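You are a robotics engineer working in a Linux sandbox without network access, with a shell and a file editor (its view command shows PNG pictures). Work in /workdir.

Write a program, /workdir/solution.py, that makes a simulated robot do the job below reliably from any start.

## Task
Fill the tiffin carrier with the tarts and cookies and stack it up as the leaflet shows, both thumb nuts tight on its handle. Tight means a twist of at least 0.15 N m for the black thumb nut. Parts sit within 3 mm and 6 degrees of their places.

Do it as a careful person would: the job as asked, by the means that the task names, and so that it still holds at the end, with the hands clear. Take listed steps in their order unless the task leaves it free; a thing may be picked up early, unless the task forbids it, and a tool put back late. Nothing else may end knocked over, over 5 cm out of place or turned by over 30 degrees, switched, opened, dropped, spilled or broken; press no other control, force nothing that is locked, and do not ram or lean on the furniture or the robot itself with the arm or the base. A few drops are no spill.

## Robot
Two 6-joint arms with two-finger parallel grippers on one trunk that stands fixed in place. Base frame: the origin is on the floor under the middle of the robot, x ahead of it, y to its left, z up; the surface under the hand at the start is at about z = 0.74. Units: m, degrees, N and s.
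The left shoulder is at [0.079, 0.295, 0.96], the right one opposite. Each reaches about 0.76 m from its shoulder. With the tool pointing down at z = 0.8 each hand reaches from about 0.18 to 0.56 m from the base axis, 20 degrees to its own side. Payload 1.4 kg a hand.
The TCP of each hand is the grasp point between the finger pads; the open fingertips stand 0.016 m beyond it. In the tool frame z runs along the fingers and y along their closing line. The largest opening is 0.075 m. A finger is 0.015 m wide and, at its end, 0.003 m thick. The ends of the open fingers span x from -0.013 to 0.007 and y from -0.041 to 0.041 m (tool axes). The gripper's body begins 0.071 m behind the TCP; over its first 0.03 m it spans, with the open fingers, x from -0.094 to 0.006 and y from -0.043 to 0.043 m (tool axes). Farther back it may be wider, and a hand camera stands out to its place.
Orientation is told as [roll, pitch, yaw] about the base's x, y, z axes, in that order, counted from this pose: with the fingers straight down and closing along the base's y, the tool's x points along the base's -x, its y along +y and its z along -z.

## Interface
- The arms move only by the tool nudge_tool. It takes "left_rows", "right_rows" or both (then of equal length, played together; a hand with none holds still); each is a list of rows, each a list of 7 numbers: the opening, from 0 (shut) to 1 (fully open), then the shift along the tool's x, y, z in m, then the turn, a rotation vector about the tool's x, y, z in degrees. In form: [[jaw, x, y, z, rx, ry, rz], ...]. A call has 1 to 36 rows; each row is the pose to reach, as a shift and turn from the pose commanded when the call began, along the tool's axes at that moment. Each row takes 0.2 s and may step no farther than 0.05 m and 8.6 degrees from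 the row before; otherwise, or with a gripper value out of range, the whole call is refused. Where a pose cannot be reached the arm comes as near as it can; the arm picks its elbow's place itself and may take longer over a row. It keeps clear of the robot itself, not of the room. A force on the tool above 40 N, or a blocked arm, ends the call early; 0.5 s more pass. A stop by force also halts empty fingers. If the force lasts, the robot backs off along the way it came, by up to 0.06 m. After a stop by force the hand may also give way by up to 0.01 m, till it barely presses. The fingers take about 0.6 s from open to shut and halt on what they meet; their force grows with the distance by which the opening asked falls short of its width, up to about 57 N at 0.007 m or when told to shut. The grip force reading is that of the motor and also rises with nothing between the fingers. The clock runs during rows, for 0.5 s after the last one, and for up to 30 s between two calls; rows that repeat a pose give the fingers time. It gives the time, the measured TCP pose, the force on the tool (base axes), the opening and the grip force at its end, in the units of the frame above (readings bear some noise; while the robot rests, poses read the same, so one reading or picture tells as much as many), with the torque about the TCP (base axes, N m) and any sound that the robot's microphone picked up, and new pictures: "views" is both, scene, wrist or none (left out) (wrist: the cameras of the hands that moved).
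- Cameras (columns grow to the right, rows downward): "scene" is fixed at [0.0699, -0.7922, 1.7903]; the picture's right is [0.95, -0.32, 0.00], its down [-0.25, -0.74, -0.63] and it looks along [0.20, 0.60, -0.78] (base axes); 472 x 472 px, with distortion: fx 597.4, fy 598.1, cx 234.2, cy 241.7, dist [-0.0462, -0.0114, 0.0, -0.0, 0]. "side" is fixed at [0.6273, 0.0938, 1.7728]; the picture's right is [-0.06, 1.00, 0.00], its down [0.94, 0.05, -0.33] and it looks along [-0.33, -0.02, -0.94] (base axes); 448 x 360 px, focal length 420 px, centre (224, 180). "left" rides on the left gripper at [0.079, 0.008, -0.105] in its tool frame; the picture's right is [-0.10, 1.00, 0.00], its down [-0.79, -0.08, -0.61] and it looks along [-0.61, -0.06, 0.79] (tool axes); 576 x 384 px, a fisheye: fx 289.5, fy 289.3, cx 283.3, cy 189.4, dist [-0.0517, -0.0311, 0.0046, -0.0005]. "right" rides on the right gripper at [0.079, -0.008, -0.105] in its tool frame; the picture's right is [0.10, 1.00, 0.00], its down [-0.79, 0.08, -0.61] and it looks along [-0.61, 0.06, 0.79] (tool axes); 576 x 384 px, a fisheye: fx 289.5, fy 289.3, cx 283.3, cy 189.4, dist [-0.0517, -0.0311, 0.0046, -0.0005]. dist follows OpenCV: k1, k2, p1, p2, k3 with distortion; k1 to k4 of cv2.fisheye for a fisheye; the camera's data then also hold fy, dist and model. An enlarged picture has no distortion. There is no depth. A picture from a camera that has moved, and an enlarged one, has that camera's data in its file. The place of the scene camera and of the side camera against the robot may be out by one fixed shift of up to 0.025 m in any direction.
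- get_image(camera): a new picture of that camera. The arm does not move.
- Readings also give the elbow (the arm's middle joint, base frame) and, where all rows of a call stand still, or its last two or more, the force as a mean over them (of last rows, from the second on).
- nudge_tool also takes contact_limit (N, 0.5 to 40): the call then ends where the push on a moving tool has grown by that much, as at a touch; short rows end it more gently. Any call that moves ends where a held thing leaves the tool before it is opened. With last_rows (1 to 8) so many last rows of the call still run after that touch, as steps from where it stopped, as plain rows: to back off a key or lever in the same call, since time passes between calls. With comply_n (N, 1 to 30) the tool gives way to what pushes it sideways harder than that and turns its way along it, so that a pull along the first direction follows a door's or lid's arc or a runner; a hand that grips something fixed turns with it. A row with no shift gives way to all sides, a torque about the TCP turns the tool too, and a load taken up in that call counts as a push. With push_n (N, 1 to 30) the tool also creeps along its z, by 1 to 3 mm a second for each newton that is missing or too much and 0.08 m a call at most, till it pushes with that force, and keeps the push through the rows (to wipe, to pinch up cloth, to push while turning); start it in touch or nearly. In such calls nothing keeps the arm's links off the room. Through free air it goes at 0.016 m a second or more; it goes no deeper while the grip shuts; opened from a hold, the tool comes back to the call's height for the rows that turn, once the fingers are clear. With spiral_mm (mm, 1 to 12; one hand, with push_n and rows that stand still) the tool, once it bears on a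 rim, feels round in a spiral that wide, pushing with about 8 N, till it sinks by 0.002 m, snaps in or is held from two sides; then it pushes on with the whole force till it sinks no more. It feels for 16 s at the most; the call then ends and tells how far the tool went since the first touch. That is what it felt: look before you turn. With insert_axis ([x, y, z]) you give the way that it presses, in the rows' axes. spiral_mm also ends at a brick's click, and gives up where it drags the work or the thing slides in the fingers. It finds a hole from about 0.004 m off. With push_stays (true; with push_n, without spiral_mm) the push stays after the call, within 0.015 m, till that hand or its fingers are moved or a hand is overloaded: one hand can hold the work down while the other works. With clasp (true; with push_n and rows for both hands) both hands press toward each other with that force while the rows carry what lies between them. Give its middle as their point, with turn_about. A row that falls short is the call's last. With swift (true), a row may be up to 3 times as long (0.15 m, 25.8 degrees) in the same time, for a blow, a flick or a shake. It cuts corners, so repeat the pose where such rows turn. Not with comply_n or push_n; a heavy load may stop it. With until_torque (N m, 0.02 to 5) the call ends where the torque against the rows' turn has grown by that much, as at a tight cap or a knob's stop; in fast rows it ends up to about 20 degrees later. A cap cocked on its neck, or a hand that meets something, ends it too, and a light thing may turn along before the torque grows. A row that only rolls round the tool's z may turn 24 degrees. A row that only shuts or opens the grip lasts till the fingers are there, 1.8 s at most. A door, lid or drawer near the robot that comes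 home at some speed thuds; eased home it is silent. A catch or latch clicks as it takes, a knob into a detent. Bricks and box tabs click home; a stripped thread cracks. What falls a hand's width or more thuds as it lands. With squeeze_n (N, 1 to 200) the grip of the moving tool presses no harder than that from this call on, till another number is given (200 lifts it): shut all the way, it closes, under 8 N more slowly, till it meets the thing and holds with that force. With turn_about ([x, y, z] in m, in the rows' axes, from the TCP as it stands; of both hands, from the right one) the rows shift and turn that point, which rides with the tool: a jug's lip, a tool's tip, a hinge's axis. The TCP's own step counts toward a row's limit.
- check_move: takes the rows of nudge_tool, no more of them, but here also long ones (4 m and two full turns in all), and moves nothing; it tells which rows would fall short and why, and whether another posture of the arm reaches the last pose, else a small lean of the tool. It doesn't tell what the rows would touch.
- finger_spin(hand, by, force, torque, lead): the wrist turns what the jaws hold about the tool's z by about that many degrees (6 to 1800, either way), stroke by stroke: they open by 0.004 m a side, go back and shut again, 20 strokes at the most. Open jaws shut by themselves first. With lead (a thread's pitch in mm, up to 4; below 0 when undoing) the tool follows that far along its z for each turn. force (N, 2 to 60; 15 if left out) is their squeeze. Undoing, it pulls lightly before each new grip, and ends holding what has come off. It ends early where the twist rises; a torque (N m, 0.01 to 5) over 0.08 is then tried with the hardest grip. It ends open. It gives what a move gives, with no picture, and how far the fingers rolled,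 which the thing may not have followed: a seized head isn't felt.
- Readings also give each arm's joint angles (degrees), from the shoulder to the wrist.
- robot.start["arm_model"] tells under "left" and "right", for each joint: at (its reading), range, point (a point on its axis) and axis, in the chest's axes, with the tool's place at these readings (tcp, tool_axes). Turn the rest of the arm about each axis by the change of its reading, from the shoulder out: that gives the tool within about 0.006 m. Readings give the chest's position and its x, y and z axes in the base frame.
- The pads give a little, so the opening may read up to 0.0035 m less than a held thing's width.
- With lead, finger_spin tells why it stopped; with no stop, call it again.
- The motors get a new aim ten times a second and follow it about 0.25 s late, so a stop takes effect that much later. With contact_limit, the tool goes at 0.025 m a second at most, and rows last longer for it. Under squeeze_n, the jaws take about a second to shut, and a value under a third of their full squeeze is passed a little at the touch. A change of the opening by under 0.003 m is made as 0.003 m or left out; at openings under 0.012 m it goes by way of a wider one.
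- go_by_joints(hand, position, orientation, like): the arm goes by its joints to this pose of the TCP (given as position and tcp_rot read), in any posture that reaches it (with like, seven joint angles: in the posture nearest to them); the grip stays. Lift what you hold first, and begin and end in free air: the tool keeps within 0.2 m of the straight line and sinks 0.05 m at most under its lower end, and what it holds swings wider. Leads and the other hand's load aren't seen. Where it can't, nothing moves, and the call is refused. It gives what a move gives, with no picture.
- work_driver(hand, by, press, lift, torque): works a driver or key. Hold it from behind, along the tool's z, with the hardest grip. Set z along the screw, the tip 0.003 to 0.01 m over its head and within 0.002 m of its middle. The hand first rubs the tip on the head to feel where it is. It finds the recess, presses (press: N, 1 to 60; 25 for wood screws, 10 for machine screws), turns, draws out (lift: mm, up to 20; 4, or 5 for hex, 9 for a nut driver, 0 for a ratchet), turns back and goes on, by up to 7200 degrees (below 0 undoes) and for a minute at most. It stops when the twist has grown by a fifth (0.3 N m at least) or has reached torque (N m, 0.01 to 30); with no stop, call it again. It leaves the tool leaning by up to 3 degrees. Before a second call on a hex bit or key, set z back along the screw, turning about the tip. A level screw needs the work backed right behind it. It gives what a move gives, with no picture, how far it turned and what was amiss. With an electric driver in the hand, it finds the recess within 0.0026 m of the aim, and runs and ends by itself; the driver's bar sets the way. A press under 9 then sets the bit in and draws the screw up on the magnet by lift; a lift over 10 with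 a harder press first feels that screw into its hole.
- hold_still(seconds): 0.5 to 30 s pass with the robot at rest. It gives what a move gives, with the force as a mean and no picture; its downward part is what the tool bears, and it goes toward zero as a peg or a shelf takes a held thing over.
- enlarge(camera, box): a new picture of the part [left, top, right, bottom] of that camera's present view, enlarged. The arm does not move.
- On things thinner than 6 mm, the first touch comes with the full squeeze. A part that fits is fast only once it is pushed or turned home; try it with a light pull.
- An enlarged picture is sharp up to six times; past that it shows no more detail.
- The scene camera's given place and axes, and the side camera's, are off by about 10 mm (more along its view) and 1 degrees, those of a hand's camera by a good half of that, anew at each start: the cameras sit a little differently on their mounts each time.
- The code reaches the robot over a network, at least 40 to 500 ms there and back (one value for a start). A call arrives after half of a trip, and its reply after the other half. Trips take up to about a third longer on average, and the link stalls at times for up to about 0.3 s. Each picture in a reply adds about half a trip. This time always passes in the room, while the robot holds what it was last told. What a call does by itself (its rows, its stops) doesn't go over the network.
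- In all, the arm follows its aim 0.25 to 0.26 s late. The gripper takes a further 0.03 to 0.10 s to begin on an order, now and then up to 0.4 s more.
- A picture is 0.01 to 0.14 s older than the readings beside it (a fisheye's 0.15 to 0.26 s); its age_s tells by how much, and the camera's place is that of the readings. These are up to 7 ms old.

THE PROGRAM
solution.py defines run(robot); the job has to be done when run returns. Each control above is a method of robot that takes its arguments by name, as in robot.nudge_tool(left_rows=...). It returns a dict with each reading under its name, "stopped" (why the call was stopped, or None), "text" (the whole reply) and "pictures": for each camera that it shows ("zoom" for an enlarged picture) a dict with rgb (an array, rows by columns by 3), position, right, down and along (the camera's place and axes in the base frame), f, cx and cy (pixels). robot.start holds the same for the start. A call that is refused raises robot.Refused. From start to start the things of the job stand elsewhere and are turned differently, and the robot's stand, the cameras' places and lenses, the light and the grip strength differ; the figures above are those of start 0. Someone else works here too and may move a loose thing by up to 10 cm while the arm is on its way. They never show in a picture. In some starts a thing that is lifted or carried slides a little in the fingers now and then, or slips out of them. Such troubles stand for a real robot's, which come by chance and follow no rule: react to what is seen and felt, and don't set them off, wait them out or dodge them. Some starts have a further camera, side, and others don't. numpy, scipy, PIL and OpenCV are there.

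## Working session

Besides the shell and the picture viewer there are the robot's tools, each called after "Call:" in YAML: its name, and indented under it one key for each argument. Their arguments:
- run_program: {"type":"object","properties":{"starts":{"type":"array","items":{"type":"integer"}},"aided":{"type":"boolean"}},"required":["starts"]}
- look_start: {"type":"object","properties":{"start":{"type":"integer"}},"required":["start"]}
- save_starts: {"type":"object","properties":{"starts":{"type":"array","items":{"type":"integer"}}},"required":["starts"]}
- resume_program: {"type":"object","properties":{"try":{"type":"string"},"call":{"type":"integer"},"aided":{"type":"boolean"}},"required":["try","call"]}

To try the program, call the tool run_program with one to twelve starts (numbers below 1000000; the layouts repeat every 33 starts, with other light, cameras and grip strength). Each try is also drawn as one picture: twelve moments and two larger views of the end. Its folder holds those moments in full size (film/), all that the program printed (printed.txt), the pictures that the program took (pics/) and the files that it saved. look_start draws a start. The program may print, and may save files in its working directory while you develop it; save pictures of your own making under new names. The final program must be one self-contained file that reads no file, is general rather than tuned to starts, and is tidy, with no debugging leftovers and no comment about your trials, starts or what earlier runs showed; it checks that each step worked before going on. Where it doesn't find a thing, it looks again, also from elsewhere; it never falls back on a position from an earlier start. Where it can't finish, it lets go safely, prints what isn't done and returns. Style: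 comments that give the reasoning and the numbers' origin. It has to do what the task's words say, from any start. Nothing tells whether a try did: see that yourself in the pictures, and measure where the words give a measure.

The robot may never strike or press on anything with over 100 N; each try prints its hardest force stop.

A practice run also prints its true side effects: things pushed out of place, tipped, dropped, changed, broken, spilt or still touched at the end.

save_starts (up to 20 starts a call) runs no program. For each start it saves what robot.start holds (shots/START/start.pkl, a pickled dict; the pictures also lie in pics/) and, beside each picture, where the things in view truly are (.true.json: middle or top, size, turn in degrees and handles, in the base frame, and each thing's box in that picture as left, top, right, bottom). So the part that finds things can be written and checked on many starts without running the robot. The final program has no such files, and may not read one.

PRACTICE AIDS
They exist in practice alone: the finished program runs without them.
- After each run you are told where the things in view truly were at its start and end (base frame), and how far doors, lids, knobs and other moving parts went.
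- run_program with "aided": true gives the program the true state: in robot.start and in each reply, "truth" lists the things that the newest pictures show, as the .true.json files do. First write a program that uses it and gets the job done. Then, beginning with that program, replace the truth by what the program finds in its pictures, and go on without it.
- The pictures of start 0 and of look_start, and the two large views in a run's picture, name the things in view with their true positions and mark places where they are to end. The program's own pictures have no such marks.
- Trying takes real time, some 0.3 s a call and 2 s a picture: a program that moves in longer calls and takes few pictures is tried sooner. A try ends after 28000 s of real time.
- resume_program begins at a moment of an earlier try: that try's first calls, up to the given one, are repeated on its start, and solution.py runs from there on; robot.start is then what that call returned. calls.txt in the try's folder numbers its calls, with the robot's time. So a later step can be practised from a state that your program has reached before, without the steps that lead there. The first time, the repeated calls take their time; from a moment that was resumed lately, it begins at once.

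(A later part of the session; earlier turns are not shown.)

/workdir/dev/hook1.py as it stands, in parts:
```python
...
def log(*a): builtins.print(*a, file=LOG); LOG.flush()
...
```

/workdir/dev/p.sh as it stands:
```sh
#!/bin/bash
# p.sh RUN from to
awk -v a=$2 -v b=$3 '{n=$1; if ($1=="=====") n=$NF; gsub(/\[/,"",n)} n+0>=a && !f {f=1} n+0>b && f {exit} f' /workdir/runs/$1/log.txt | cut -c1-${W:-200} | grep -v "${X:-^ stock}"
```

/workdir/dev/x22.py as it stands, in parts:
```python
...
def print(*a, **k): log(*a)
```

Call:
run_program:
  starts: [9,13,15,16,18]

```text
start 9: the program ran to its end; ended at 1019 s after 528 calls; force stops 0; side effects: tiffin cashew0 broken; picture: runs/042_start9/film.png
truly, at the start (base frame, m): tiffin carrier base middle [0.484, 0.088, 0.803], turned -92.0 degrees; green tiffin tier middle [0.286, 0.452, 0.755], turned -94.0 degrees; baked pineapple tart middle [0.272, 0.103, 0.751], turned 95.0 degrees; baked pineapple tart middle [0.306, -0.098, 0.759], turned 165.0 degrees; baked pineapple tart middle [0.262, -0.021, 0.751], turned 73.0 degrees; baked pineapple tart middle [0.679, -0.085, 0.751], turned -130.0 degrees; yellow tiffin tier middle [0.356, 0.251, 0.755], turned -5.0 degrees; chocolate tart middle [0.444, -0.068, 0.759], turned -83.0 degrees; chocolate tart middle [0.373, -0.145, 0.759], turned 175.0 degrees; chocolate tart middle [0.319, -0.017, 0.759], turned 85.0 degrees; chocolate tart middle [0.263, -0.169, 0.751], turned 26.0 degrees; pink tiffin tier middle [0.489, 0.401, 0.755], turned -180.0 degrees; cashew cookie middle [0.242, -0.098, 0.751], turned -51.0 degrees; cashew cookie middle [0.603, -0.13, 0.751], turned -169.0 degrees; cashew cookie middle [0.323, -0.262, 0.751],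 turned 37.0 degrees; cashew cookie middle [0.615, -0.063, 0.751], turned 124.0 degrees
truly, at the end (base frame, m): tiffin carrier base middle [0.484, 0.088, 0.803], turned -92.0 degrees; green tiffin tier middle [0.286, 0.452, 0.755], turned -94.0 degrees; baked pineapple tart middle [0.271, 0.102, 0.751], turned 96.0 degrees; baked pineapple tart middle [0.306, -0.098, 0.759], turned 165.0 degrees; baked pineapple tart middle [0.26, -0.023, 0.751], turned 73.0 degrees; baked pineapple tart middle [0.686, -0.084, 0.751], turned -130.0 degrees; yellow tiffin tier middle [0.356, 0.251, 0.755], turned -5.0 degrees; chocolate tart middle [0.444, -0.068, 0.759], turned -83.0 degrees; chocolate tart middle [0.319, -0.017, 0.759], turned 85.0 degrees; chocolate tart middle [0.262, -0.169, 0.751], turned 26.0 degrees; pink tiffin tier middle [0.489, 0.401, 0.755], turned -180.0 degrees; cashew cookie middle [0.241, -0.1, 0.751], turned -52.0 degrees; cashew cookie middle [0.619, -0.126, 0.751], turned -175.0 degrees; cashew cookie middle [0.629, -0.052, 0.751], turned 133.0 degrees; blue tiffin lid middle [0.539, 0.259, 0.754], turned 11.0 degrees; tiffin handle middle [0.38, 0.09, 0.769], turned -80.0 degrees

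start 13: the program ran to its end; ended at 1553 s after 847 calls; force stops 0; side effects: tiffin pineapple0 broken; tiffin chocolate0 broken; tiffin cashew1 broken; picture: runs/042_start13/film.png
truly, at the start (base frame, m): tiffin carrier base middle [0.505, 0.099, 0.803], turned -78.0 degrees; green tiffin tier middle [0.325, 0.398, 0.755], turned -94.0 degrees; baked pineapple tart middle [0.343, -0.261, 0.751], turned -52.0 degrees; baked pineapple tart middle [0.324, -0.048, 0.759], turned 45.0 degrees; baked pineapple tart middle [0.484, -0.107, 0.759], turned 141.0 degrees; baked pineapple tart middle [0.377, 0.043, 0.751], turned -74.0 degrees; yellow tiffin tier middle [0.337, 0.236, 0.755], turned -3.0 degrees; chocolate tart middle [0.593, -0.069, 0.751], turned 65.0 degrees; chocolate tart middle [0.334, -0.165, 0.759], turned 99.0 degrees; chocolate tart middle [0.617, -0.003, 0.751], turned -48.0 degrees; chocolate tart middle [0.614, 0.094, 0.751], turned -170.0 degrees; pink tiffin tier middle [0.509, 0.425, 0.755], turned -6.0 degrees; cashew cookie middle [0.251, -0.081, 0.751], turned 133.0 degrees; cashew cookie middle [0.458, -0.043, 0.759], turned -81.0 degrees; cashew cookie middle [0.267, -0.206, 0.751], turned -83.0 degrees; cashew cookie middle [0.601, -0.126, 0.751], turned 2.0 degrees
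truly, at the end (base frame, m): tiffin carrier base middle [0.505, 0.099, 0.803], turned -78.0 degrees; green tiffin tier middle [0.325, 0.398, 0.755], turned -94.0 degrees; baked pineapple tart middle [0.344, -0.261, 0.751], turned -52.0 degrees; baked pineapple tart middle [0.324, -0.048, 0.759], turned 45.0 degrees; baked pineapple tart middle [0.484, -0.107, 0.759], turned 141.0 degrees; baked pineapple tart middle [0.38, 0.044, 0.751], turned -73.0 degrees; yellow tiffin tier middle [0.337, 0.236, 0.755], turned -3.0 degrees; chocolate tart middle [0.593, -0.07, 0.751], turned 65.0 degrees; chocolate tart middle [0.335, -0.165, 0.759], turned 98.0 degrees; chocolate tart middle [0.619, -0.004, 0.751], turned -48.0 degrees; chocolate tart middle [0.615, 0.093, 0.751], turned -170.0 degrees; pink tiffin tier middle [0.509, 0.425, 0.755], turned -6.0 degrees; cashew cookie middle [0.252, -0.081, 0.751], turned 132.0 degrees; cashew cookie middle [0.461, -0.046, 0.759], turned -85.0 degrees; cashew cookie middle [0.271, -0.211, 0.751], turned -78.0 degrees; cashew cookie middle [0.601, -0.126, 0.751], turned 0.0 degrees

start 15: the program ran to its end; ended at 1091 s after 621 calls; force stops 0; side effects: none; picture: runs/042_start15/film.png
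truly, at the start (base frame, m): tiffin carrier base middle [0.503, 0.059, 0.803], turned -92.0 degrees; green tiffin tier middle [0.321, 0.389, 0.755], turned -112.0 degrees; baked pineapple tart middle [0.608, -0.004, 0.751], turned 67.0 degrees; baked pineapple tart middle [0.346, -0.333, 0.751], turned 142.0 degrees; baked pineapple tart middle [0.52, -0.222, 0.759], turned -43.0 degrees; baked pineapple tart middle [0.633, -0.16, 0.751], turned -148.0 degrees; yellow tiffin tier middle [0.346, 0.209, 0.755], turned 1.0 degrees; chocolate tart middle [0.627, -0.246, 0.751], turned 128.0 degrees; chocolate tart middle [0.263, -0.176, 0.751], turned -159.0 degrees; chocolate tart middle [0.622, -0.084, 0.751], turned 137.0 degrees; chocolate tart middle [0.259, 0.018, 0.751], turned -96.0 degrees; pink tiffin tier middle [0.498, 0.354, 0.755], turned 2.0 degrees; cashew cookie middle [0.31, 0.016, 0.751], turned 21.0 degrees; cashew cookie middle [0.438, -0.219, 0.759], turned 9.0 degrees; cashew cookie middle [0.385, -0.122, 0.759], turned 118.0 degrees; cashew cookie middle [0.564, -0.094, 0.751], turned -171.0 degrees
truly, at the end (base frame, m): tiffin carrier base middle [0.503, 0.059, 0.803], turned -92.0 degrees; green tiffin tier middle [0.321, 0.389, 0.755], turned -112.0 degrees; baked pineapple tart middle [0.611, -0.003, 0.751], turned 67.0 degrees; baked pineapple tart middle [0.344, -0.333, 0.751], turned 143.0 degrees; baked pineapple tart middle [0.52, -0.222, 0.759], turned -43.0 degrees; baked pineapple tart middle [0.636, -0.16, 0.751], turned -147.0 degrees; yellow tiffin tier middle [0.346, 0.209, 0.755], turned 1.0 degrees; chocolate tart middle [0.629, -0.246, 0.751], turned 127.0 degrees; chocolate tart middle [0.264, -0.178, 0.751], turned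 -159.0 degrees; chocolate tart middle [0.622, -0.083, 0.751], turned 137.0 degrees; chocolate tart middle [0.259, 0.02, 0.751], turned -100.0 degrees; pink tiffin tier middle [0.498, 0.354, 0.755], turned 2.0 degrees; cashew cookie middle [0.311, 0.017, 0.751], turned 22.0 degrees; cashew cookie middle [0.438, -0.219, 0.759], turned 9.0 degrees; cashew cookie middle [0.385, -0.122, 0.759], turned 118.0 degrees; cashew cookie middle [0.565, -0.094, 0.751], turned -172.0 degrees

start 16: the program ran to its end; ended at 1234 s after 629 calls; force stops 0; side effects: tiffin chocolate2 broken; tiffin chocolate3 broken; tiffin cashew0 broken; tiffin cashew2 broken; picture: runs/042_start16/film.png
truly, at the start (base frame, m): tiffin carrier base middle [0.456, 0.142, 0.803], turned 21.0 degrees; green tiffin tier middle [0.318, 0.468, 0.755], turned -82.0 degrees; baked pineapple tart middle [0.273, -0.045, 0.759], turned -50.0 degrees; baked pineapple tart middle [0.22, -0.111, 0.751], turned 121.0 degrees; baked pineapple tart middle [0.477, -0.064, 0.759], turned -80.0 degrees; baked pineapple tart middle [0.219, 0.167, 0.751], turned -28.0 degrees; yellow tiffin tier middle [0.271, 0.303, 0.755], turned -4.0 degrees; chocolate tart middle [0.256, 0.094, 0.751], turned -105.0 degrees; chocolate tart middle [0.23, -0.194, 0.751], turned -63.0 degrees; chocolate tart middle [0.406, -0.048, 0.759], turned -91.0 degrees; chocolate tart middle [0.363, -0.132, 0.759], turned 99.0 degrees; pink tiffin tier middle [0.496, 0.483, 0.755], turned -52.0 degrees; cashew cookie middle [0.46, -0.009, 0.759], turned 101.0 degrees; cashew cookie middle [0.346, -0.195, 0.751], turned 118.0 degrees; cashew cookie middle [0.21, 0.032, 0.751], turned 89.0 degrees; cashew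 cookie middle [0.342, 0.007, 0.759], turned 167.0 degrees
truly, at the end (base frame, m): tiffin carrier base middle [0.456, 0.142, 0.803], turned 21.0 degrees; green tiffin tier middle [0.318, 0.468, 0.755], turned -82.0 degrees; baked pineapple tart middle [0.273, -0.045, 0.759], turned -50.0 degrees; baked pineapple tart middle [0.221, -0.112, 0.751], turned 121.0 degrees; baked pineapple tart middle [0.477, -0.064, 0.759], turned -80.0 degrees; baked pineapple tart middle [0.219, 0.167, 0.751], turned -29.0 degrees; yellow tiffin tier middle [0.271, 0.303, 0.755], turned -4.0 degrees; chocolate tart middle [0.257, 0.097, 0.751], turned -105.0 degrees; chocolate tart middle [0.233, -0.198, 0.751], turned -64.0 degrees; chocolate tart middle [0.407, -0.045, 0.759], turned -85.0 degrees; chocolate tart middle [0.363, -0.132, 0.759], turned 99.0 degrees; pink tiffin tier middle [0.496, 0.483, 0.755], turned -52.0 degrees; cashew cookie middle [0.46, -0.01, 0.759], turned 95.0 degrees; cashew cookie middle [0.348, -0.194, 0.751], turned 118.0 degrees; cashew cookie middle [0.21, 0.031, 0.751], turned 91.0 degrees; cashew cookie middle [0.342, 0.007, 0.759], turned 167.0 degrees

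start 18: the program ran to its end; ended at 1071 s after 596 calls; force stops 0; side effects: tiffin pineapple0 broken; tiffin pineapple2 broken; tiffin chocolate3 broken; tiffin cashew2 broken; picture: runs/042_start18/film.png
truly, at the start (base frame, m): tiffin carrier base middle [0.463, -0.007, 0.803], turned -94.0 degrees; green tiffin tier middle [0.341, 0.305, 0.755], turned 102.0 degrees; baked pineapple tart middle [0.59, -0.017, 0.751], turned 34.0 degrees; baked pineapple tart middle [0.41, -0.125, 0.759], turned 107.0 degrees; baked pineapple tart middle [0.311, -0.354, 0.751], turned 33.0 degrees; baked pineapple tart middle [0.62, -0.19, 0.751], turned 110.0 degrees; yellow tiffin tier middle [0.345, 0.15, 0.755], turned 0.0 degrees; chocolate tart middle [0.282, -0.105, 0.751], turned -41.0 degrees; chocolate tart middle [0.372, -0.35, 0.751], turned -112.0 degrees; chocolate tart middle [0.378, -0.197, 0.759], turned -81.0 degrees; chocolate tart middle [0.513, -0.271, 0.759], turned 154.0 degrees; pink tiffin tier middle [0.511, 0.308, 0.755], turned 7.0 degrees; cashew cookie middle [0.257, -0.189, 0.751], turned -120.0 degrees; cashew cookie middle [0.244, -0.362, 0.751], turned -19.0 degrees; cashew cookie middle [0.553, -0.133, 0.751], turned -108.0 degrees; cashew cookie middle [0.457, -0.219, 0.759], turned -33.0 degrees
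truly, at the end (base frame, m): tiffin carrier base middle [0.463, -0.007, 0.803], turned -94.0 degrees; green tiffin tier middle [0.341, 0.305, 0.755], turned 102.0 degrees; baked pineapple tart middle [0.591, -0.018, 0.751], turned 34.0 degrees; baked pineapple tart middle [0.41, -0.125, 0.759], turned 107.0 degrees; baked pineapple tart middle [0.31, -0.353, 0.751], turned 32.0 degrees; baked pineapple tart middle [0.621, -0.19, 0.751], turned 107.0 degrees; yellow tiffin tier middle [0.345, 0.15, 0.755], turned 0.0 degrees; chocolate tart middle [0.283, -0.106, 0.751], turned -41.0 degrees; chocolate tart middle [0.372, -0.35, 0.751], turned -111.0 degrees; chocolate tart middle [0.378, -0.197, 0.759], turned -81.0 degrees; chocolate tart middle [0.516, -0.272, 0.759], turned 163.0 degrees; pink tiffin tier middle [0.511, 0.308, 0.755], turned 7.0 degrees; cashew cookie middle [0.256, -0.28, 0.751], turned -124.0 degrees; cashew cookie middle [0.244, -0.363, 0.751], turned -18.0 degrees; cashew cookie middle [0.553, -0.134, 0.751], turned -105.0 degrees; cashew cookie middle [0.457, -0.219, 0.759], turned -33.0 degrees
```

```bash
cd /workdir; cat > /tmp/an2.py <<'EOF'
import glob,re,collections,sys
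D=collections.defaultdict(list)
for f in sorted(glob.glob('runs/%s_*/log.txt'%sys.argv[1])):
    cur=None
    for l in open(f):
        if l.startswith('VAR'): cur=[f.split('/')[1][9:], l.split()[2][:4], []]; D[l.split()[1]].append(cur)
        elif l.startswith('RES'): cur[2].append(l.split()[2:])
def ch(r):
    w,F=r[0].split('/'); w=float(w); F=float(F.split('@')[0].strip('!'))
    return ('z' if F<.25 else '')+'%d'%(int(w)%10 if 20<=w<30 else int(w))+('(%.0fN)'%F if F>6.5 else '')
for v,rows in D.items():
    print('==',v)
    for s,name,rs in rows:
        print('%3s %s'%(s,name),''.join(ch(r)+(' ' if i%3==2 else '') for i,r in enumerate(rs)), [' '.join(r[1:]) for r in rs if len(r)>1 and abs(float(r[0].split('/')[0])-float(r[-1].split('/')[0]))>.5])
EOF
python /tmp/an2.py 042
```

```text
== S2
 13 pine 455 555 555 555 655 564 645 545 545 555 655 576 554 665  []
 13 choc 545 556 555 474 747 575 567 455 456 455 465 455 575 556  []
 15 cash 465 476 634 654 656 665 666 542(18N)  []
 15 choc 676 567 455 545 554 554 455 474 654 456 575 745 545 767  []
 16 choc 443 476 441  []
 16 cash 767 545 567 555 757 455 557 555 567 676 765 567 674 475  []
 18 choc 655 455 656 747 565 546 475 765 557 565 655 576 645 556  []
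 18 choc 475 456 456 476 767 675 467 556 455 547 666 765 676 565  []
  9 pine 474 577 655 675 745 776 745 545 565 545 545 755 656 565  []
  9 cash 656 654 554 666 666 56z12  []
== S2.5
 13 cash 565 546 3(7N)56 656 554 63(7N)3(7N) 3(7N)3(7N)5 666 666 3(7N)54 40(19N) []
 13 choc 346 546 3(9N)2 []
 15 choc 3(17N)22 242 223 2 []
 15 pine 544 2(7N)66 465 636 2(7N) []
 16 cash 574 555 556 574 432 466 432(16N)  ['up 18.6/5.8 down 18.6/6.3']
 16 pine 446 2(7N) []
 18 pine 554 63(8N)3 465 463 465 465 666 646 566 465 465 62(7N) ['up 22.8/6.5 down 19.7/6.6']
 18 pine 554 656 340(14N)  []
  9 pine 545 545 556 554 3(7N)42(7N) 2(7N)54 656 565 62(7N) []
  9 cash 346 464 462(7N)  []
== S3
 13 cash 364 333 533 331(7N)  []
 13 cash 653 344 653(7N) 546 365 463 446 363 636 334 3(7N)33 446 546 554  []
 15 cash 643 33(7N)4 334 43(7N)3 344 433 33(7N)6 445 435 435 3(7N)63(7N) 643(7N) 33(7N)3 63(7N)6  []
 15 choc 352 332(7N) 342 32 []
 16 choc 332 30(16N) []
 16 pine 533 365 333 365 33(7N)6 533 353 433 32(17N)2 423 242 233 234 324  []
 18 cash 545 655 522 40 []
 18 cash 654 353 232 2(7N) []
  9 cash 435 323 533 333 332 333 322 32 []
  9 pine 363 446 435 564 634 446 446 333 1(7N) []
== S1.6
 13 choc 554 565 665 565 455 654 646 466 566 566 566 746 455 565  []
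 13 cash 655 555 556 565 666 655 645 564 655 656 665 654 555 554  []
 15 pine 375 565 774 375 757 457 2(11N) []
 15 pine 674 745 674 546 566 455 456 656 565 674 554 746 447 454  []
 16 choc 656 654 656 476 666 565 646 546 544 656 465 446 565 564  []
 16 choc 545 337 655 655 454 655 446 556 757 574 767 576 567 455  []
 18 pine 645 675 665 655 656 554 565 545 655 465 465 456 666 476  []
  9 cash 656 747 666 654 6z15 []
== P28
 13 choc 88z8 z8z8z8 z8z8z8 z8z8z8 z8z8z8 z8z8z8 z8z8z8 z8z8z8 z8z8z8 z8z8z8 z8z8z8 z8z8z8 z8z8z8 z8z8z8  []
 13 pine 888 868 66(34N)z8 z8z8z8 z8z8z8 z8z8z8 z8z8z8 z8z8z8 z8z8z8 z8z8z8 z8z8z8 z8z8z8 z8z8z8 z8z8z8  []
 15 choc 666 8z8z8 z8z8z8 z8z8z8 z8z8z8 z8z8z8 z8z8z8 z8z8z8 z8z8z8 z8z8z8 z8z8z8 z8z8z8 z8z8z8 z8z8z8  []
 16 cash 9z7z8 8z8z7 z7z7z7 z7z7z7 z7z7z7 z7z7z7 z7z7z7 z7z7z7 z7z7z7 z7z7z7 z7z7z7 z7z7z7 z7z7z7 z7z7z7  []
 18 choc 666 z766 888 z8z8z8 z8z8z8 z8z8z8 z8z8z8 z8z8z8 z8z8z8 z8z8z8 z8z8z8 z8z8z8 z8z8z8 z8z8z8  []
  9 choc 7(7N)78 8z8z8 z8z8z8 z8z8z8 z8z8z8 z8z8z8 z8z8z8 z8z8z8 z8z8z8 z8z8z8 z8z8z8 z8z8z8 z8z8z8 z8z8z8  []
```

```bash
cd /workdir
W=150 dev/p.sh 039_start51 105 215 | grep -v "in hand" | head -90
```

```text
   106 fit base 0.71 d 0.3 0.0 -0.7 -0.1 0.4 0.0
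   106 fit pineapple 0.76 d 0.5 -0.7 0.4 0.5 1.0 0.0
        vs truth -1.0 0.9 -0.8 along 1.5
   110 grip 35.4 -> 35.6 F 0.0
   112 fit base 0.74 d 0.2 -0.5 -0.1 -0.3 0.2 0.0
   112 fit pineapple 0.78 d 1.8 -2.9 -0.1 -0.0 0.0 0.0
        vs truth -0.3 0.2 -0.4 along 0.5
===== put_in ['pineapple'] 112
 112 pick pineapple at 311.9 -358.2 740.0 lean 0 right cost 7.0 yaw -45 tilt 40 -> 482.4 -32.6 754.1 lean 0 yaw -33 tilt 40
   115 examine pineapple doubt 0.08 -> pineapple lean 0 score 0.59 lead 0.20 d 1.3 0.1 2.1 (0.7s)
 115 pick pineapple at 313.1 -358.2 742.1 lean 0 right cost 6.8 yaw -46 tilt 40 -> 482.4 -32.6 754.1 lean 0 yaw -33 tilt 40
   117 fit pineapple 0.68 d -0.3 0.7 0.3 -0.0 0.1 0.0
   119 fit pineapple 0.66 d -0.2 -0.9 -0.3 -0.3 0.0 -0.0
   121 fit pineapple 0.73 d 0.2 0.4 -0.1 -0.4 0.1 0.0
  [122 nudge_tool] stopped in row 2 (right hand): the held thing left the tool; the commanded pose is now the measured one
   122 grip 26.4 -> 25.8 F 2.7
   124 fit pineapple 0.77 d 0.2 -0.1 0.2 -0.4 -0.3 0.3
   126 fit base 0.70 d 1.8 2.5 1.3 0.2 0.0 -0.2
   126 fit pineapple 0.83 d -0.5 0.6 0.1 0.4 0.5 0.1
        vs truth 0.8 -1.0 -1.1 along 1.5
   129 fit base 0.67 d -0.5 0.2 -0.4 0.3 0.1 0.7
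   129 fit pineapple 0.73 d -0.2 0.2 0.6 1.2 -1.7 0.3
        vs truth 1.3 -1.6 0.6 along 1.7
   132 grip 35.4 -> 35.8 F 0.0
   134 fit base 0.69 d 0.5 0.3 0.6 0.2 -0.0 -0.6
   134 fit pineapple 0.75 d -1.9 2.0 -0.1 0.0 0.0 -0.0
        vs truth -1.1 0.3 -0.4 along -0.7
===== put_in ['pineapple'] 134
 134 pick pineapple at 407.9 -127.7 748.0 lean 0 right cost 8.4 yaw -33 tilt 20 -> 439.6 -27.2 755.5 lean 0 yaw 24 tilt 20
   136 examine pineapple doubt 0.14 -> pineapple lean 0 score 0.59 lead 0.20 d 3.7 0.6 0.6 (0.6s)
 136 pick pineapple at 411.6 -127.1 748.6 lean 0 right cost 8.3 yaw -31 tilt 20 -> 439.6 -27.2 755.5 lean 0 yaw 24 tilt 20
   138 fit pineapple 0.66 d -0.1 0.3 -0.3 0.1 -0.0 -0.0
   140 fit pineapple 0.54 d -0.4 0.3 0.7 -0.1 0.0 -0.0
   142 fit pineapple 0.60 d -0.0 -0.3 -0.1 -0.1 0.1 0.0
  [143 nudge_tool] stopped in row 2 (right hand): the held thing left the tool; the commanded pose is now the measured one
   143 grip 26.4 -> 25.6 F 2.1
   145 fit pineapple 0.65 d -0.2 0.6 0.6 -0.1 0.1 1.5
   147 fit base 0.69 d -1.3 -0.8 -0.9 0.1 0.3 -0.2
   147 fit pineapple 0.66 d -0.7 -0.4 -0.5 0.4 0.1 1.9
        vs truth 1.4 0.1 -1.2 along 1.8
   150 fit base 0.70 d 0.3 -0.1 -0.1 0.2 0.2 0.0
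   150 fit pineapple 0.70 d 0.8 -0.4 -0.1 0.1 -0.8 -0.2
        vs truth 2.4 0.0 -1.9 along 2.9
   154 grip 35.4 -> 35.8 F 0.0
   156 fit base 0.70 d -0.6 1.0 0.8 0.2 0.3 -0.1
   156 fit pineapple 0.73 d -3.6 -0.5 -0.1 -0.1 0.2 0.0
        vs truth -0.6 -0.4 -0.4 along -0.2
===== review [] 156
   159 fit base 0.76 d 3.0 -1.9 -1.4 -0.1 -0.5 -0.0
   160 examine pineapple doubt 0.00 -> pineapple lean 2 score 0.57 lead 0.11 d -1.6 1.1 -2.0 (1.2s)
   160 fit pineapple 0.66 d 0.2 0.0 -0.1 0.0 -0.0 -0.0
        vs truth -1.1 -0.2 -0.4 along 0.2
   161 examine pineapple doubt 0.00 -> pineapple lean 2 score 0.65 lead 0.17 d -2.9 -1.7 -1.9 (1.5s)
   161 fit pineapple 0.69 d -0.2 -0.0 -0.1 0.1 0.0 0.0
        vs truth -0.8 -0.2 -0.4 along 0.5
   162 examine pineapple doubt 0.00 -> pineapple lean 3 score 0.72 lead 0.29 d -1.1 -1.9 -3.1 (1.3s)
   162 fit pineapple 0.68 d 0.3 -0.1 -0.1 0.0 0.1 0.0
        vs truth -0.8 -0.9 -0.4 along 0.2
   163 examine pineapple doubt 0.00 -> pineapple lean 0 score 0.69 lead 0.31 d 1.1 -2.6 -3.1 (1.7s)
   163 fit pineapple 0.66 d 0.1 0.0 -0.1 0.0 -0.0 0.0
        vs truth -0.8 -0.8 -0.4 along 0.5
   filling   off: -20.9 -20.4 11.7 | -23.9 25.3 12.1 | 20.4 -21.0 11.8 | 19.9 21.0 12.1
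===== put_in ['pineapple'] 163
 163 pick pineapple at 483.6 -30.1 753.8 lean 0 left cost 11.7 yaw -43 tilt 40 -> 485.4 -31.6 754.1 lean 0 yaw -34 tilt 40
   166 fit base 0.69 d -0.7 -1.6 2.5 -0.8 -0.5 0.2
   166 fit pineapple 0.76 d -0.3 -1.4 0.0 -0.1 -0.1 0.0
        vs truth -0.7 0.1 -0.3 along -0.4
   168 fit base 0.63 d -1.0 -0.1 -0.0 -0.6 -0.2 -0.2
   168 fit pineapple 0.58 d 1.4 -2.5 0.1 0.0 0.0 -0.0
        vs truth 1.7 -2.3 -0.2 along 2.7
   170 fit base 0.68 d 0.3 0.6 0.1 -0.5 -0.1 0.0
   170 fit pineapple 0.52 d 2.8 -1.0 0.0 -0.0 0.0 -0.0
        vs truth 4.2 -3.8 -0.3 along 5.6
   171 grip 26.4 -> 25.6 F 2.8
   173 fit pineapple 0.72 d -3.8 2.7 -0.7 -0.8 -0.2 2.0
        vs truth 0.5 -0.7 -0.2 along 0.9
   175 fit base 0.67 d 0.3 0.2 0.2 -0.8 -0.3 0.1
   175 fit pineapple 0.77 d -2.5 2.0 1.0 -0.0 -0.0 -0.1
        vs truth 1.7 -0.9 -0.8 along 2.1
   177 fit base 0.68 d -0.7 -0.2 0.0 -0.6 -0.1 -0.1
   177 fit pineapple 0.54 d 0.5 0.5 2.1 -0.4 0.7 -0.3
        vs truth 4.6 -3.1 0.5 along 5.3
   181 grip 35.4 -> 35.6 F 0.0
   183 fit base 0.65 d 0.6 -0.0 0.0 -0.7 -0.3 0.1
   183 fit pineapple 0.76 d -4.0 3.2 -0.0 -0.0 -0.1 -0.0
        vs truth 0.3 -0.2 -0.3 along 0.5
===== put_in ['pineapple'] 183
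 183 pick pineapple at 437.8 -30.2 753.8 lean 0 left cost 15.6 yaw -130 tilt 30 -> 439.8 -30.1 756.8 lean 1 yaw -134 tilt 31
   185 fit base 0.69 d -0.7 -1.1 -0.3 -0.7 -0.1 -0.2
   185 fit pineapple 0.76 d -1.5 -2.5 -0.1 -0.1 -0.1 0.0
```

```bash
cd /workdir && grep -h "filling" runs/039_start{33,34,51,41,59}/log.txt | cut -c1-150 | head -40; grep -h "TRUE base" runs/039_start33/log.txt | tail -2 | cut -c1-220;  for s in 34 41 51 59; do grep -h "TRUE base" runs/039_start$s/log.txt | tail -1 | cut -c1-220; done
```

```text
   filling -23.3 22.6 11.6 | 23.0 -21.1 12.2  off: -20.5 -21.2 11.7 | 23.7 24.2 12.2
   filling -22.1 -21.4 11.7 | -23.3 22.5 11.7 | 23.1 -21.0 12.1 | 21.7 22.0 12.2  off: 
   filling -22.0 -21.8 11.6 | -23.3 22.1 11.6 | 23.1 -21.0 12.2 | 21.8 21.9 12.2  off: 
   filling -21.9 -21.8 41.7 | -21.6 22.3 41.7 | 21.6 -21.1 42.3  off: 20.0 20.3 42.4
   filling -22.7 -20.9 41.5 | -22.1 23.0 41.7 | 20.8 22.2 42.5  off: 21.1 -20.2 42.3
   filling -21.2 -22.5 41.7 | -21.1 21.5 41.7 | 24.2 -23.2 42.4 | 21.9 20.9 42.4  off: 
   filling -21.3 -22.3 72.0 | -22.5 22.3 72.0 | 23.3 -23.2 72.1 | 22.5 20.7 72.1  off: 
   filling 22.7 -22.9 12.2 | 23.4 21.8 11.9  off: 
   filling -21.1 -22.1 12.0 | -21.7 21.0 11.6 | 23.2 -23.2 12.2 | 23.8 21.7 11.8  off: 
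   filling -23.1 -22.4 41.7 | 22.0 -22.2 42.1 | 20.5 22.5 42.3  off: -23.0 24.6 42.0
   filling -23.1 -22.4 41.7 | -21.7 22.3 42.0 | 22.0 -22.2 42.2 | 20.5 22.6 42.3  off: 
   filling -23.0 -21.7 71.8 | -22.6 23.2 72.0 | 23.1 -23.1 72.1 | 22.5 23.2 72.3  off: 
   filling   off: -20.9 -20.4 11.7 | -23.9 25.3 12.1 | 20.4 -21.0 11.8 | 19.9 21.0 12.1
   filling -21.3 22.1 12.1 | 22.7 -22.2 11.7 | 20.4 21.5 12.0  off: -19.6 -17.1 11.8
   filling -21.4 22.1 12.1 | 22.7 -22.2 11.7 | 20.3 21.5 11.9  off: -19.6 -17.5 11.9
   filling -22.0 -21.0 12.0 | -21.3 22.1 12.1 | 22.6 -22.2 11.7 | 20.3 21.6 11.8  off: 
   filling -22.7 -22.4 42.0 | -23.0 22.0 42.1 | 23.6 -22.6 42.0 | 22.0 21.2 42.1  off: 
   filling -22.1 -22.6 71.8 | 23.2 -21.4 72.0 | 21.3 21.8 72.2  off: -22.8 24.5 72.2
   filling -21.8 -22.6 71.7 | -21.8 22.0 71.8 | 23.3 -21.7 72.2 | 21.6 21.3 72.4  off: 
   filling 23.1 24.1 12.0  off: -23.7 -18.2 11.7 | -22.5 24.9 11.6 | 20.3 -20.6 12.1
   filling -21.7 -21.4 11.9 | 23.1 24.3 11.9  off: 20.3 -20.4 12.1
   filling -21.6 -21.5 11.8 | 23.1 24.2 11.9  off: 21.4 -19.9 12.1
   filling -20.4 -21.9 11.8 | 24.1 23.8 11.9  off: 22.9 -19.8 12.0
   filling -22.1 -21.7 11.7 | 22.7 24.3 12.1  off: -24.1 27.5 11.7 | 20.4 -19.4 12.0
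   filling -22.0 -21.6 11.9 | -22.4 21.2 11.8 | 22.8 24.0 11.9  off: 
   filling -22.0 -21.4 11.8 | -22.4 21.4 11.7 | 22.0 -22.5 12.2 | 22.8 24.0 11.9  off: 
   filling -22.4 -23.6 41.9 | -21.9 21.4 42.1 | 24.1 23.0 42.4  off: 24.2 -23.8 42.2
   filling -21.1 -22.5 41.8 | -20.5 22.0 42.1 | 21.7 -21.1 42.1  off: 25.0 23.7 42.4
   filling -22.2 -22.1 41.8 | -21.5 22.4 42.0 | 20.6 -20.8 42.1 | 21.2 20.6 42.3  off: 
   filling -22.3 -21.9 71.8 | -23.4 22.6 71.9 | 21.7 -22.8 72.2 | 23.5 23.0 72.3  off: 
   filling -21.3 -21.2 12.0 | 21.7 -22.2 12.0 | 20.3 22.3 11.8  off: -19.9 21.6 11.8
   filling -21.2 -21.2 12.0 | -22.1 22.0 11.8 | 21.8 -22.2 12.0 | 20.3 22.2 11.8  off: 
   filling -22.3 -22.6 42.0 | -22.8 21.5 42.1 | 23.2 -21.6 42.0 | 22.4 21.5 42.0  off: 
   filling   off: 
   filling 20.5 -22.4 72.0  off: 
   filling 20.7 -22.6 72.0  off: 
   filling -22.6 -22.8 72.0 | -21.8 22.8 72.1 | 20.7 -22.5 72.0  off: 
   filling -22.6 -22.8 72.0 | -21.3 22.8 71.9 | 20.7 -22.5 72.0  off: 25.1 24.0 72.0
   filling -22.6 -22.7 72.0 | -21.8 22.8 72.1 | 20.7 -22.5 72.0 | 20.9 22.6 72.0  off: 
      nut left 111.52 carrier 422.5 62.2 744.4 -0.5 0.1 66.4 TRUE base [0.42, 0.061] -114.0 offs 2.7 1.5 2.5 2.2 1.6 0.5 2.5 0.8 0.8 1.5 0.5 0.8
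      nut left 112.21 carrier 422.3 61.5 744.3 -0.6 0.3 66.3 TRUE base [0.42, 0.061] -114.0 offs 2.7 1.5 2.5 2.2 1.6 0.5 2.5 0.8 0.8 1.5 0.5 0.8
      nut left 111.58 carrier 410.6 91.1 743.7 -0.6 0.4 71.6 TRUE base [0.411, 0.094] -108.0 offs 1.0 0.7 2.1 0.3 2.2 0.7 1.3 0.7 1.1 1.7 1.1 1.6
      nut left 112.08 carrier 529.8 40.3 745.2 -0.3 0.4 73.6 TRUE base [0.533, 0.043] -106.0 offs 2.2 1.6 0.9 0.5 0.9 1.6 2.8 3.5 1.4 1.4 0.9 0.9
      nut left 111.85 carrier 465.4 -7.4 744.6 -0.3 0.3 87.2 TRUE base [0.466, -0.006] -93.0 offs 1.0 3.2 2.5 1.2 0.4 1.9 1.2 0.4 0.4 1.2 1.0 1.2
      nut left 111.81 carrier 531.0 95.9 743.3 -0.2 0.3 96.2 TRUE base [0.529, 0.093] -84.0 offs 0.5 1.5 1.9 1.7 0.5 1.0 0.5 1.7 0.5 1.5 1.7 1.5
```

```bash
cd /workdir && grep -n "^def \|^class \|^[A-Z_]* = " src/f_find.py | cut -c1-150; sed -n '/^def resting/,$p' src/f_find.py
```

```text
5:CELL = 2 * MM
7:GROUND = grid(GRID_X, GRID_Y).reshape(len(GRID_X), len(GRID_Y), 2)
9:DRUMS = {"tier": [(55, 30, 30)], "disc": [(56, 2, 6)], "small": [(14, 2, 14), (14, 10, 22), (11.6, 6, 16)],
13:def ground(height):
17:def cell_of(points):
22:def sees_well(view, points):
28:TINT = np.array([[1, 0, 1 / 3], [-1, -1, 1 / 3], [0, 1, 1 / 3]], np.float32)
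31:TINTS = {"green": (-0.21, -0.18, -0.3), "yellow": (0.11, -0.39, -0.2), "pink": (0.28, 0.04, -0.1), "lid": (-0.28, 0.33, -0.1),
36:def find_table_tint(arm, views):
45:def tint_at(view, points):
49:def tint_of(views, points):
55:def ring(xy, radius, height, count=24):
60:def ground_edges(view, height):
73:def drum_scores(view, families):
93:def joint_scores(views, families):
101:def peaks(score, apart, least):
111:def coloured_parts(views, scores, least):
126:ERROR_SPREAD = np.array([1.0, 1.0, 1.0, 3.5, 2.5, 2.5, 4 * MM, 4 * MM, 4 * MM])
129:def camera_motion(view):
139:def set_errors(arms, views, errors):
146:def landmarks(view):
158:def align_views(arms, views):
201:def adjust(arms, views, things):
232:def good_views(thing, views, most=14):
238:def standing(name, kind, xy, views, yaws=range(0, 180, 15), shape=None, reach=4 * MM):
250:def share(views, height, test):
257:def disc(radius):
261:def is_grey(tint):
266:def is_wood(tint):
270:def find_handles(views, eye_scores, free):
285:def top_tint(views, xy):
289:def footprint(things, grow):
296:def find_things(views, wanted, known=()):
326:def find_again(carrier, top, views):
334:def best_of(scored, least):
338:def columns(mask, height, ball):
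349:def find_clutter(views, things):
378:def resting(thing, floor):
386:PATCHES = (7, 0, 0, -1), (13.9, 7, 1, -0.14), (11, 19, 0.4, 1), (1.5, 20.3, 0, 1)
387:HUES = {"pineapple": ((0.15, -0.9), (0.15, -0.9), (0.24, -0.64), (0.55, -0.81)), "chocolate": ((0.27, -0.11),) * 4,
391:def icing_misfit(thing, view, out):
401:def likeness(thing, view):
415:def examine(thing, view, others=()):
def resting(thing, floor):
    """The thing, let down or raised till it touches this floor."""
    balls = thing.balls()
    return thing.at(raised(thing.T, floor - (balls[:, 2] - balls[:, 3]).min()))


# Circles on a small part (radius, z, and the surface's normal there, outward and upward) and each
# kind's hue on them: its underside, its wall, the rim of its top and the middle of its top.
PATCHES = (7, 0, 0, -1), (13.9, 7, 1, -0.14), (11, 19, 0.4, 1), (1.5, 20.3, 0, 1)
HUES = {"pineapple": ((0.15, -0.9), (0.15, -0.9), (0.24, -0.64), (0.55, -0.81)), "chocolate": ((0.27, -0.11),) * 4,
        "cashew": ((0.85, -0.03), (0.85, -0.03), (0.36, -0.49), (0.36, -0.49)), "nut": ((0.0, 0.0),) * 4}


def icing_misfit(thing, view, out):
    """A chocolate tart is one brown all over, but for a white ring of 9.3 mm radius on its top."""
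    facing = thing.T[:3, 2] @ unit(view.eye - thing.middle)
    points = apply(thing.T, (np.arange(7, 12, 0.5)[:, None, None] * out + 19.6 * UP * (facing > 0)) * MM)
    light, shown = tint_at(view, points)[..., 2], view.shows(points).all(0)
    if abs(facing) < 0.25 or not shown.any():
        return 0.2
    return abs((light.max(0) - np.median(light) > 0.6)[shown].mean() - (facing > 0))


def likeness(thing, view):
    """How unlike its best name the thing's colours are (0 is a match, 0.5 another colour), and that name."""
    a = np.arange(32) * np.pi / 16
    out, misfits = np.c_[np.cos(a), np.sin(a), 0 * a], {name: [] for name in HUES if (name == "nut") == (thing.kind == "nut")}
    scale = thing.shape.high / SHAPES["pastry"].high
    for k, (radius, z, outward, upward) in enumerate(PATCHES):
        points, normals = apply(thing.T, (radius * out + z * UP) * scale * MM), unit(outward * out + upward * UP) @ thing.T[:3, :3].T
        hues = tint_at(view, points)[view.shows(points) & (dot(normals, unit(view.eye - points)) > 0.3), :2]
        for name in misfits if len(hues) > 3 else ():
            misfits[name].append(norm(np.median(hues, 0) - HUES[name][k]) / (norm(HUES[name][k]) + 0.3))
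    misfit, name = min((np.mean(found or 1.0), name) for name, found in misfits.items())
    return misfit + (0.4 * icing_misfit(thing, view, out) if name == "chocolate" else 0), name


def examine(thing, view, others=()):
    """How a small part near thing's place lies: upright, leaning, on its side or upside down.

    Gives the part as seen, a score (0.6 for a true part, under 0.3 for anything else) and its lead over any other way up.
    """
    tries, middle = [], thing.middle
    steps = steps_around(view, middle, 15 * MM, 5 * MM, 1.25 * MM)
    for tilt, ways in ((0, 1), (26, 8), (82, 16), (155, 6), (180, 1)):
        for yaw in np.arange(ways) * 360 / ways:
            guess = thing.at(flat(middle, yaw) @ turn(y=tilt) @ shift(*-thing.shape.middle))
            for d, score in search(guess.T, guess.outlines([view], others), middle, steps, 0.7 * MM, keep=1):
                guess = guess.at(nudged(guess.T, d))
                tries.append((score + (tilt in (0, 180)) - 0.3 * likeness(guess, view)[0], guess))
    fits = []
    for _, guess in sorted(tries, key=lambda t: -t[0])[:9]:
        guess.T, support = fit(guess, [view], [4 * MM] * 3 + [8] * 3, others)
        misfit, guess.name = likeness(guess, view)
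        fits.append((support - 0.6 * misfit, guess))
    score, best = max(fits, key=lambda f: f[0])
    return best, score, score - max([s for s, other in fits if other.T[:3, 2] @ best.T[:3, 2] < 0.8], default=0.0)
```

View /workdir/runs/039_start59/film.png

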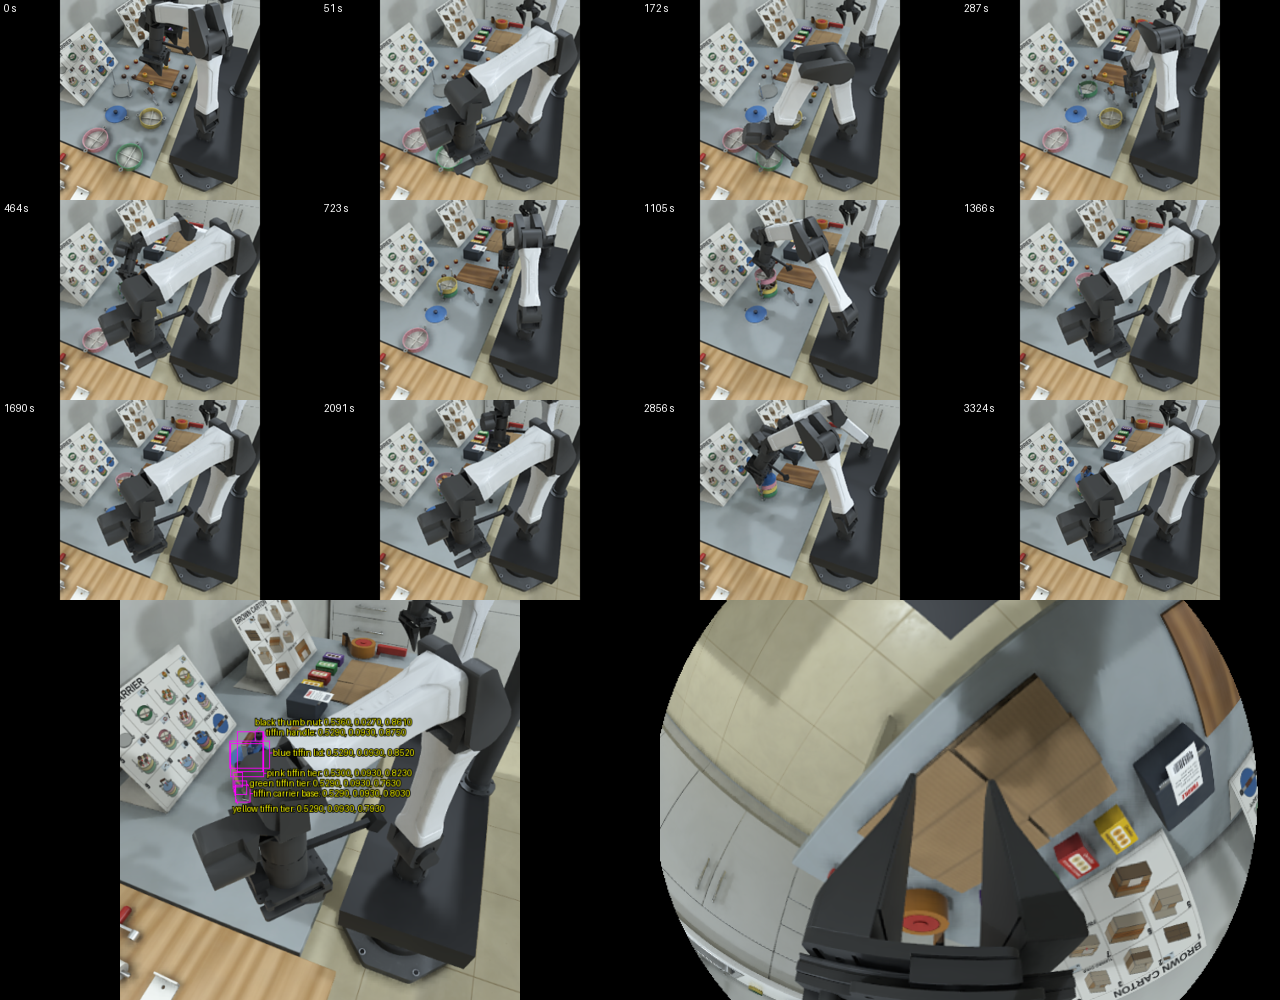

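```bash
cd /workdir && cat dev/bumps.py | head -20; python dev/bumps.py 039 | cut -c1-170 | head -40; grep -h "Setback" runs/039_*/log.txt | sed 's/[0-9]//g' | sort | uniq -c | sort -rn | head -30
```

```text
import re,glob,sys
import numpy as np
for d in sorted(glob.glob('/workdir/runs/%s_start*'%sys.argv[1])):
    L=open(d+'/log.txt').read().split('\n'); last=None; pick=[]; print(d.split('/')[-1])
    for l in L:
        if ' pick ' in l: pick.append(l.strip()[:150])
        if l.startswith('====='): stage=l
        m=re.match(r'\s+(\d+) fit base ([\d.]+) d (.*)',l)
        if m:
            v=np.array(m[3].replace('FAILED','').split(),float)
            if abs(v[5])>2.2 or np.hypot(*v[:2])>7 or 'FAILED' in l: print('  ',last,'->',m[1],m[2],v,stage[6:],'|',pick[-1] if pick else '')
            last=m[1]
039_start33
   260 -> 274 0.43 [-5.3 -1.  -5.1 -0.4 -0.2 -5.2] stack ['yellow'] 264 | 264 pick yellow at 266.0 250.0 740.0 lean 0 left cost 1.6 yaw -80 tilt 20 -> 436.4 48.6 781.3 le
   477 -> 491 0.59 [-1.1  2.   0.2 -0.6 -0.1 -3.1] stack ['pink'] 481 | 481 pick pink at 502.0 376.0 740.0 lean 0 left cost 1.0 yaw 0 tilt 10 -> 426.3 51.3 811.3 lean 1 y
   934 -> 939 0.58 [-0.2  1.7  0.8 -0.3 -0.4 -3.1] run_down [] 731 | 710 pick nut at 254.5 54.3 742.1 lean 1 left cost 0.6 yaw -60 tilt 10 -> 442.4 116.7 857.2 lean 0 yaw
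039_start34
   841 -> 847 0.64 [ 1.1 -2.4 -2.1 -0.3 -0.5 -4.8] run_down [] 672 | 647 pick nut at 168.5 108.1 741.1 lean 3 left cost 3.1 yaw -16 tilt -32 -> 405.8 34.3 855.8 lean 0 ya
039_start35
   223 -> 227 0.77 [-6.3  5.1 -2.7 -0.3 -0.3  0.1] review [] 223 | 203 pick pineapple at 316.1 1.4 742.7 lean 1 left cost 7.7 yaw -56 tilt 31 -> 492.6 57.5 755.7 lean 1 y
   428 -> 444 0.75 [-4.3  6.3 -1.3  0.3 -0.2  0.4] put_in ['cashew'] 428 | 432 pick cashew at 657.4 -54.8 743.6 lean 1 right cost 2.9 yaw 14 tilt 41 -> 540.0 98.9 817.0 l
039_start38
   491 -> 507 0.17 [-2.2 11.4  0.4  0.1  0.1 -2.4] put_in ['cashew'] 491 | 495 pick cashew at 643.7 22.3 742.2 lean 2 right cost 3.6 yaw 30 tilt 49 -> 485.0 146.4 814.6 l
039_start41
   658 -> 677 0.75 [ 5.3  0.   1.6 -0.5 -0.5 -2.8] stack ['yellow'] 662 | 662 pick yellow at 392.0 198.0 740.0 lean 0 left cost 1.5 yaw -90 tilt 20 -> 534.3 42.6 782.5 le
   1353 -> 1363 0.56 [-2.9  2.  -1.1 -0.  -0.  -3.5] tighten [] 1331 | 1085 pick nut at 281.9 144.4 746.1 lean 4 right cost 0.5 yaw 60 tilt 26 -> 537.5 -22.9 858.0 lean 0
039_start44
   468 -> 483 0.75 [-1.7  2.3 -1.5  0.2 -0.3  4.5] stack ['yellow'] 472 | 472 pick yellow at 306.0 118.0 740.0 lean 0 right cost 0.9 yaw 85 tilt 10 -> 440.7 -47.6 783.7 l
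039_start50
039_start51
   304 -> 320 0.64 [3.8 2.5 1.1 0.1 0.3 4.1] stack ['yellow'] 308 | 308 pick yellow at 344.7 149.3 740.0 lean 0 right cost 1.1 yaw 90 tilt 20 -> 463.8 -7.7 779.9 lean 0 y
039_start56
   508 -> 556 0.66 [-1.3 -1.4  4.5 -0.6  0.1 -2.6] review [] 553 | 512 pick chocolate at 670.0 -100.0 740.0 lean 0 right cost 4.0 yaw 15 tilt 40 -> 382.6 137.8 783.9 lean
039_start59
   214 -> 218 0.83 [-7.   2.3 -1.2  0.   0.1  0.1] review [] 214 | 184 pick pineapple at 490.1 -60.8 753.3 lean 1 left cost 8.0 yaw -56 tilt 31 -> 504.5 79.0 757.5 lean 1
039_start60
   197 -> 203 0.70 [-8.5  4.4 -1.1 -0.4 -0.2 -6.4] put_in ['pineapple'] 201 | 201 pick pineapple at 554.0 117.9 755.7 lean 0 left cost 13.8 yaw -60 tilt 40 -> 554.1 114.6
   263 -> 277 0.66 [-3.9  1.7  0.1 -0.2  0.2 -4. ] stack ['yellow'] 267 | 267 pick yellow at 368.0 300.0 740.0 lean 0 left cost 1.4 yaw -88 tilt 10 -> 526.2 141.9 781.6 l
   313 -> 330 0.32 [-11.7  -4.2  -1.9   0.7   0.    2.6] put_in ['chocolate'] 313 | 315 pick chocolate at 647.1 213.8 742.9 lean 1 left cost 3.5 yaw -16 tilt 31 -> 549.5 
   818 -> 824 0.50 [-0.6  1.2  5.1  0.1  0.2  2.9] put_in ['chocolate'] 798 | 798 pick chocolate at 521.0 114.2 787.0 lean 0 left cost 9.0 yaw -75 tilt 40 -> 518.4 112.1 
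   824 -> 826 0.46 [-1.4 -5.6 -5.  -0.6  0.7 -3.4] put_in ['chocolate'] 824 | 824 pick chocolate at 529.5 157.3 787.0 lean 0 left cost 10.5 yaw 61 tilt 30 -> 529.1 162.8 
039_start65
   837 -> 842 0.43 [ 2.8 -0.3 -0.1  0.4  0.6 -2.6] put_in ['chocolate'] 826 | 826 pick chocolate at 406.1 -1.5 788.6 lean 0 left cost 8.0 yaw -43 tilt 20 -> 400.5 -4.7 78
   860 -> 863 0.58 [-6.7  4.3  3.7  0.6  1.8  0.3] review [] 860 | 826 pick chocolate at 406.1 -1.5 788.6 lean 0 left cost 8.0 yaw -43 tilt 20 -> 400.5 -4.7 786.0 lean 1 
   872 -> 874 0.51 [-1.   1.6  2.3 -0.1  0.3  3.5] put_in ['chocolate'] 867 | 867 pick chocolate at 445.5 -49.0 787.9 lean 0 left cost 5.3 yaw -46 tilt 40 -> 443.0 -48.7 
   874 -> 879 0.46 [ 0.9 -1.8 -3.1  0.2 -0.  -2.6] put_in ['chocolate'] 867 | 867 pick chocolate at 445.5 -49.0 787.9 lean 0 left cost 5.3 yaw -46 tilt 40 -> 443.0 -48.7 
     14 Setback with the four chocolate pastries: the chocolate did not come up with the hand.
     12 Setback with the four chocolate pastries: no hand can bring the chocolate to its place.
      7 Setback with the handle: the handle does not sit in its place.
      7 Setback with putting on the nuts: no hand can bring the nut to its place.
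      6 Setback with the green tier: there is no place to set the green down.
      4 Setback with the four pineapple pastries: the pineapple did not come up with the hand.
      3 Setback with the four pineapple pastries: the pineapple is not at its place.
      3 Setback in withdrawing: there is no place to set the green down.
      2 Setback with the four pineapple pastries: the pineapple slipped in the fingers.
      2 Setback with the four chocolate pastries: the chocolate is not to be seen in the tier.
      2 Setback with the four chocolate pastries: the chocolate is not to be seen in the hand.
      2 Setback with the four cashew pastries: the cashew did not come up with the hand.
      1 Setback with the yellow tier: the yellow slipped in the fingers.
      1 Setback with the handle: no handle is to be seen.
      1 Setback with the green tier: the green is not to be seen in the hand.
      1 Setback with the green tier: the green is not at its place.
      1 Setback with the green tier: something lies where the green was to go.
      1 Setback with the four pineapple pastries: no hand can bring the pineapple to its place.
      1 Setback with the four chocolate pastries: the chocolate is not at its place.
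      1 Setback with the four chocolate pastries: the carrier is not at its place.
      1 Setback with the four cashew pastries: the cashew is not to be seen in the hand.
      1 Setback with the four cashew pastries: the carrier is not at its place.
      1 Setback with the four cashew pastries: no hand can bring the cashew to its place.
      1 Setback with putting on the nuts: the nut did not stay on its rod.
```

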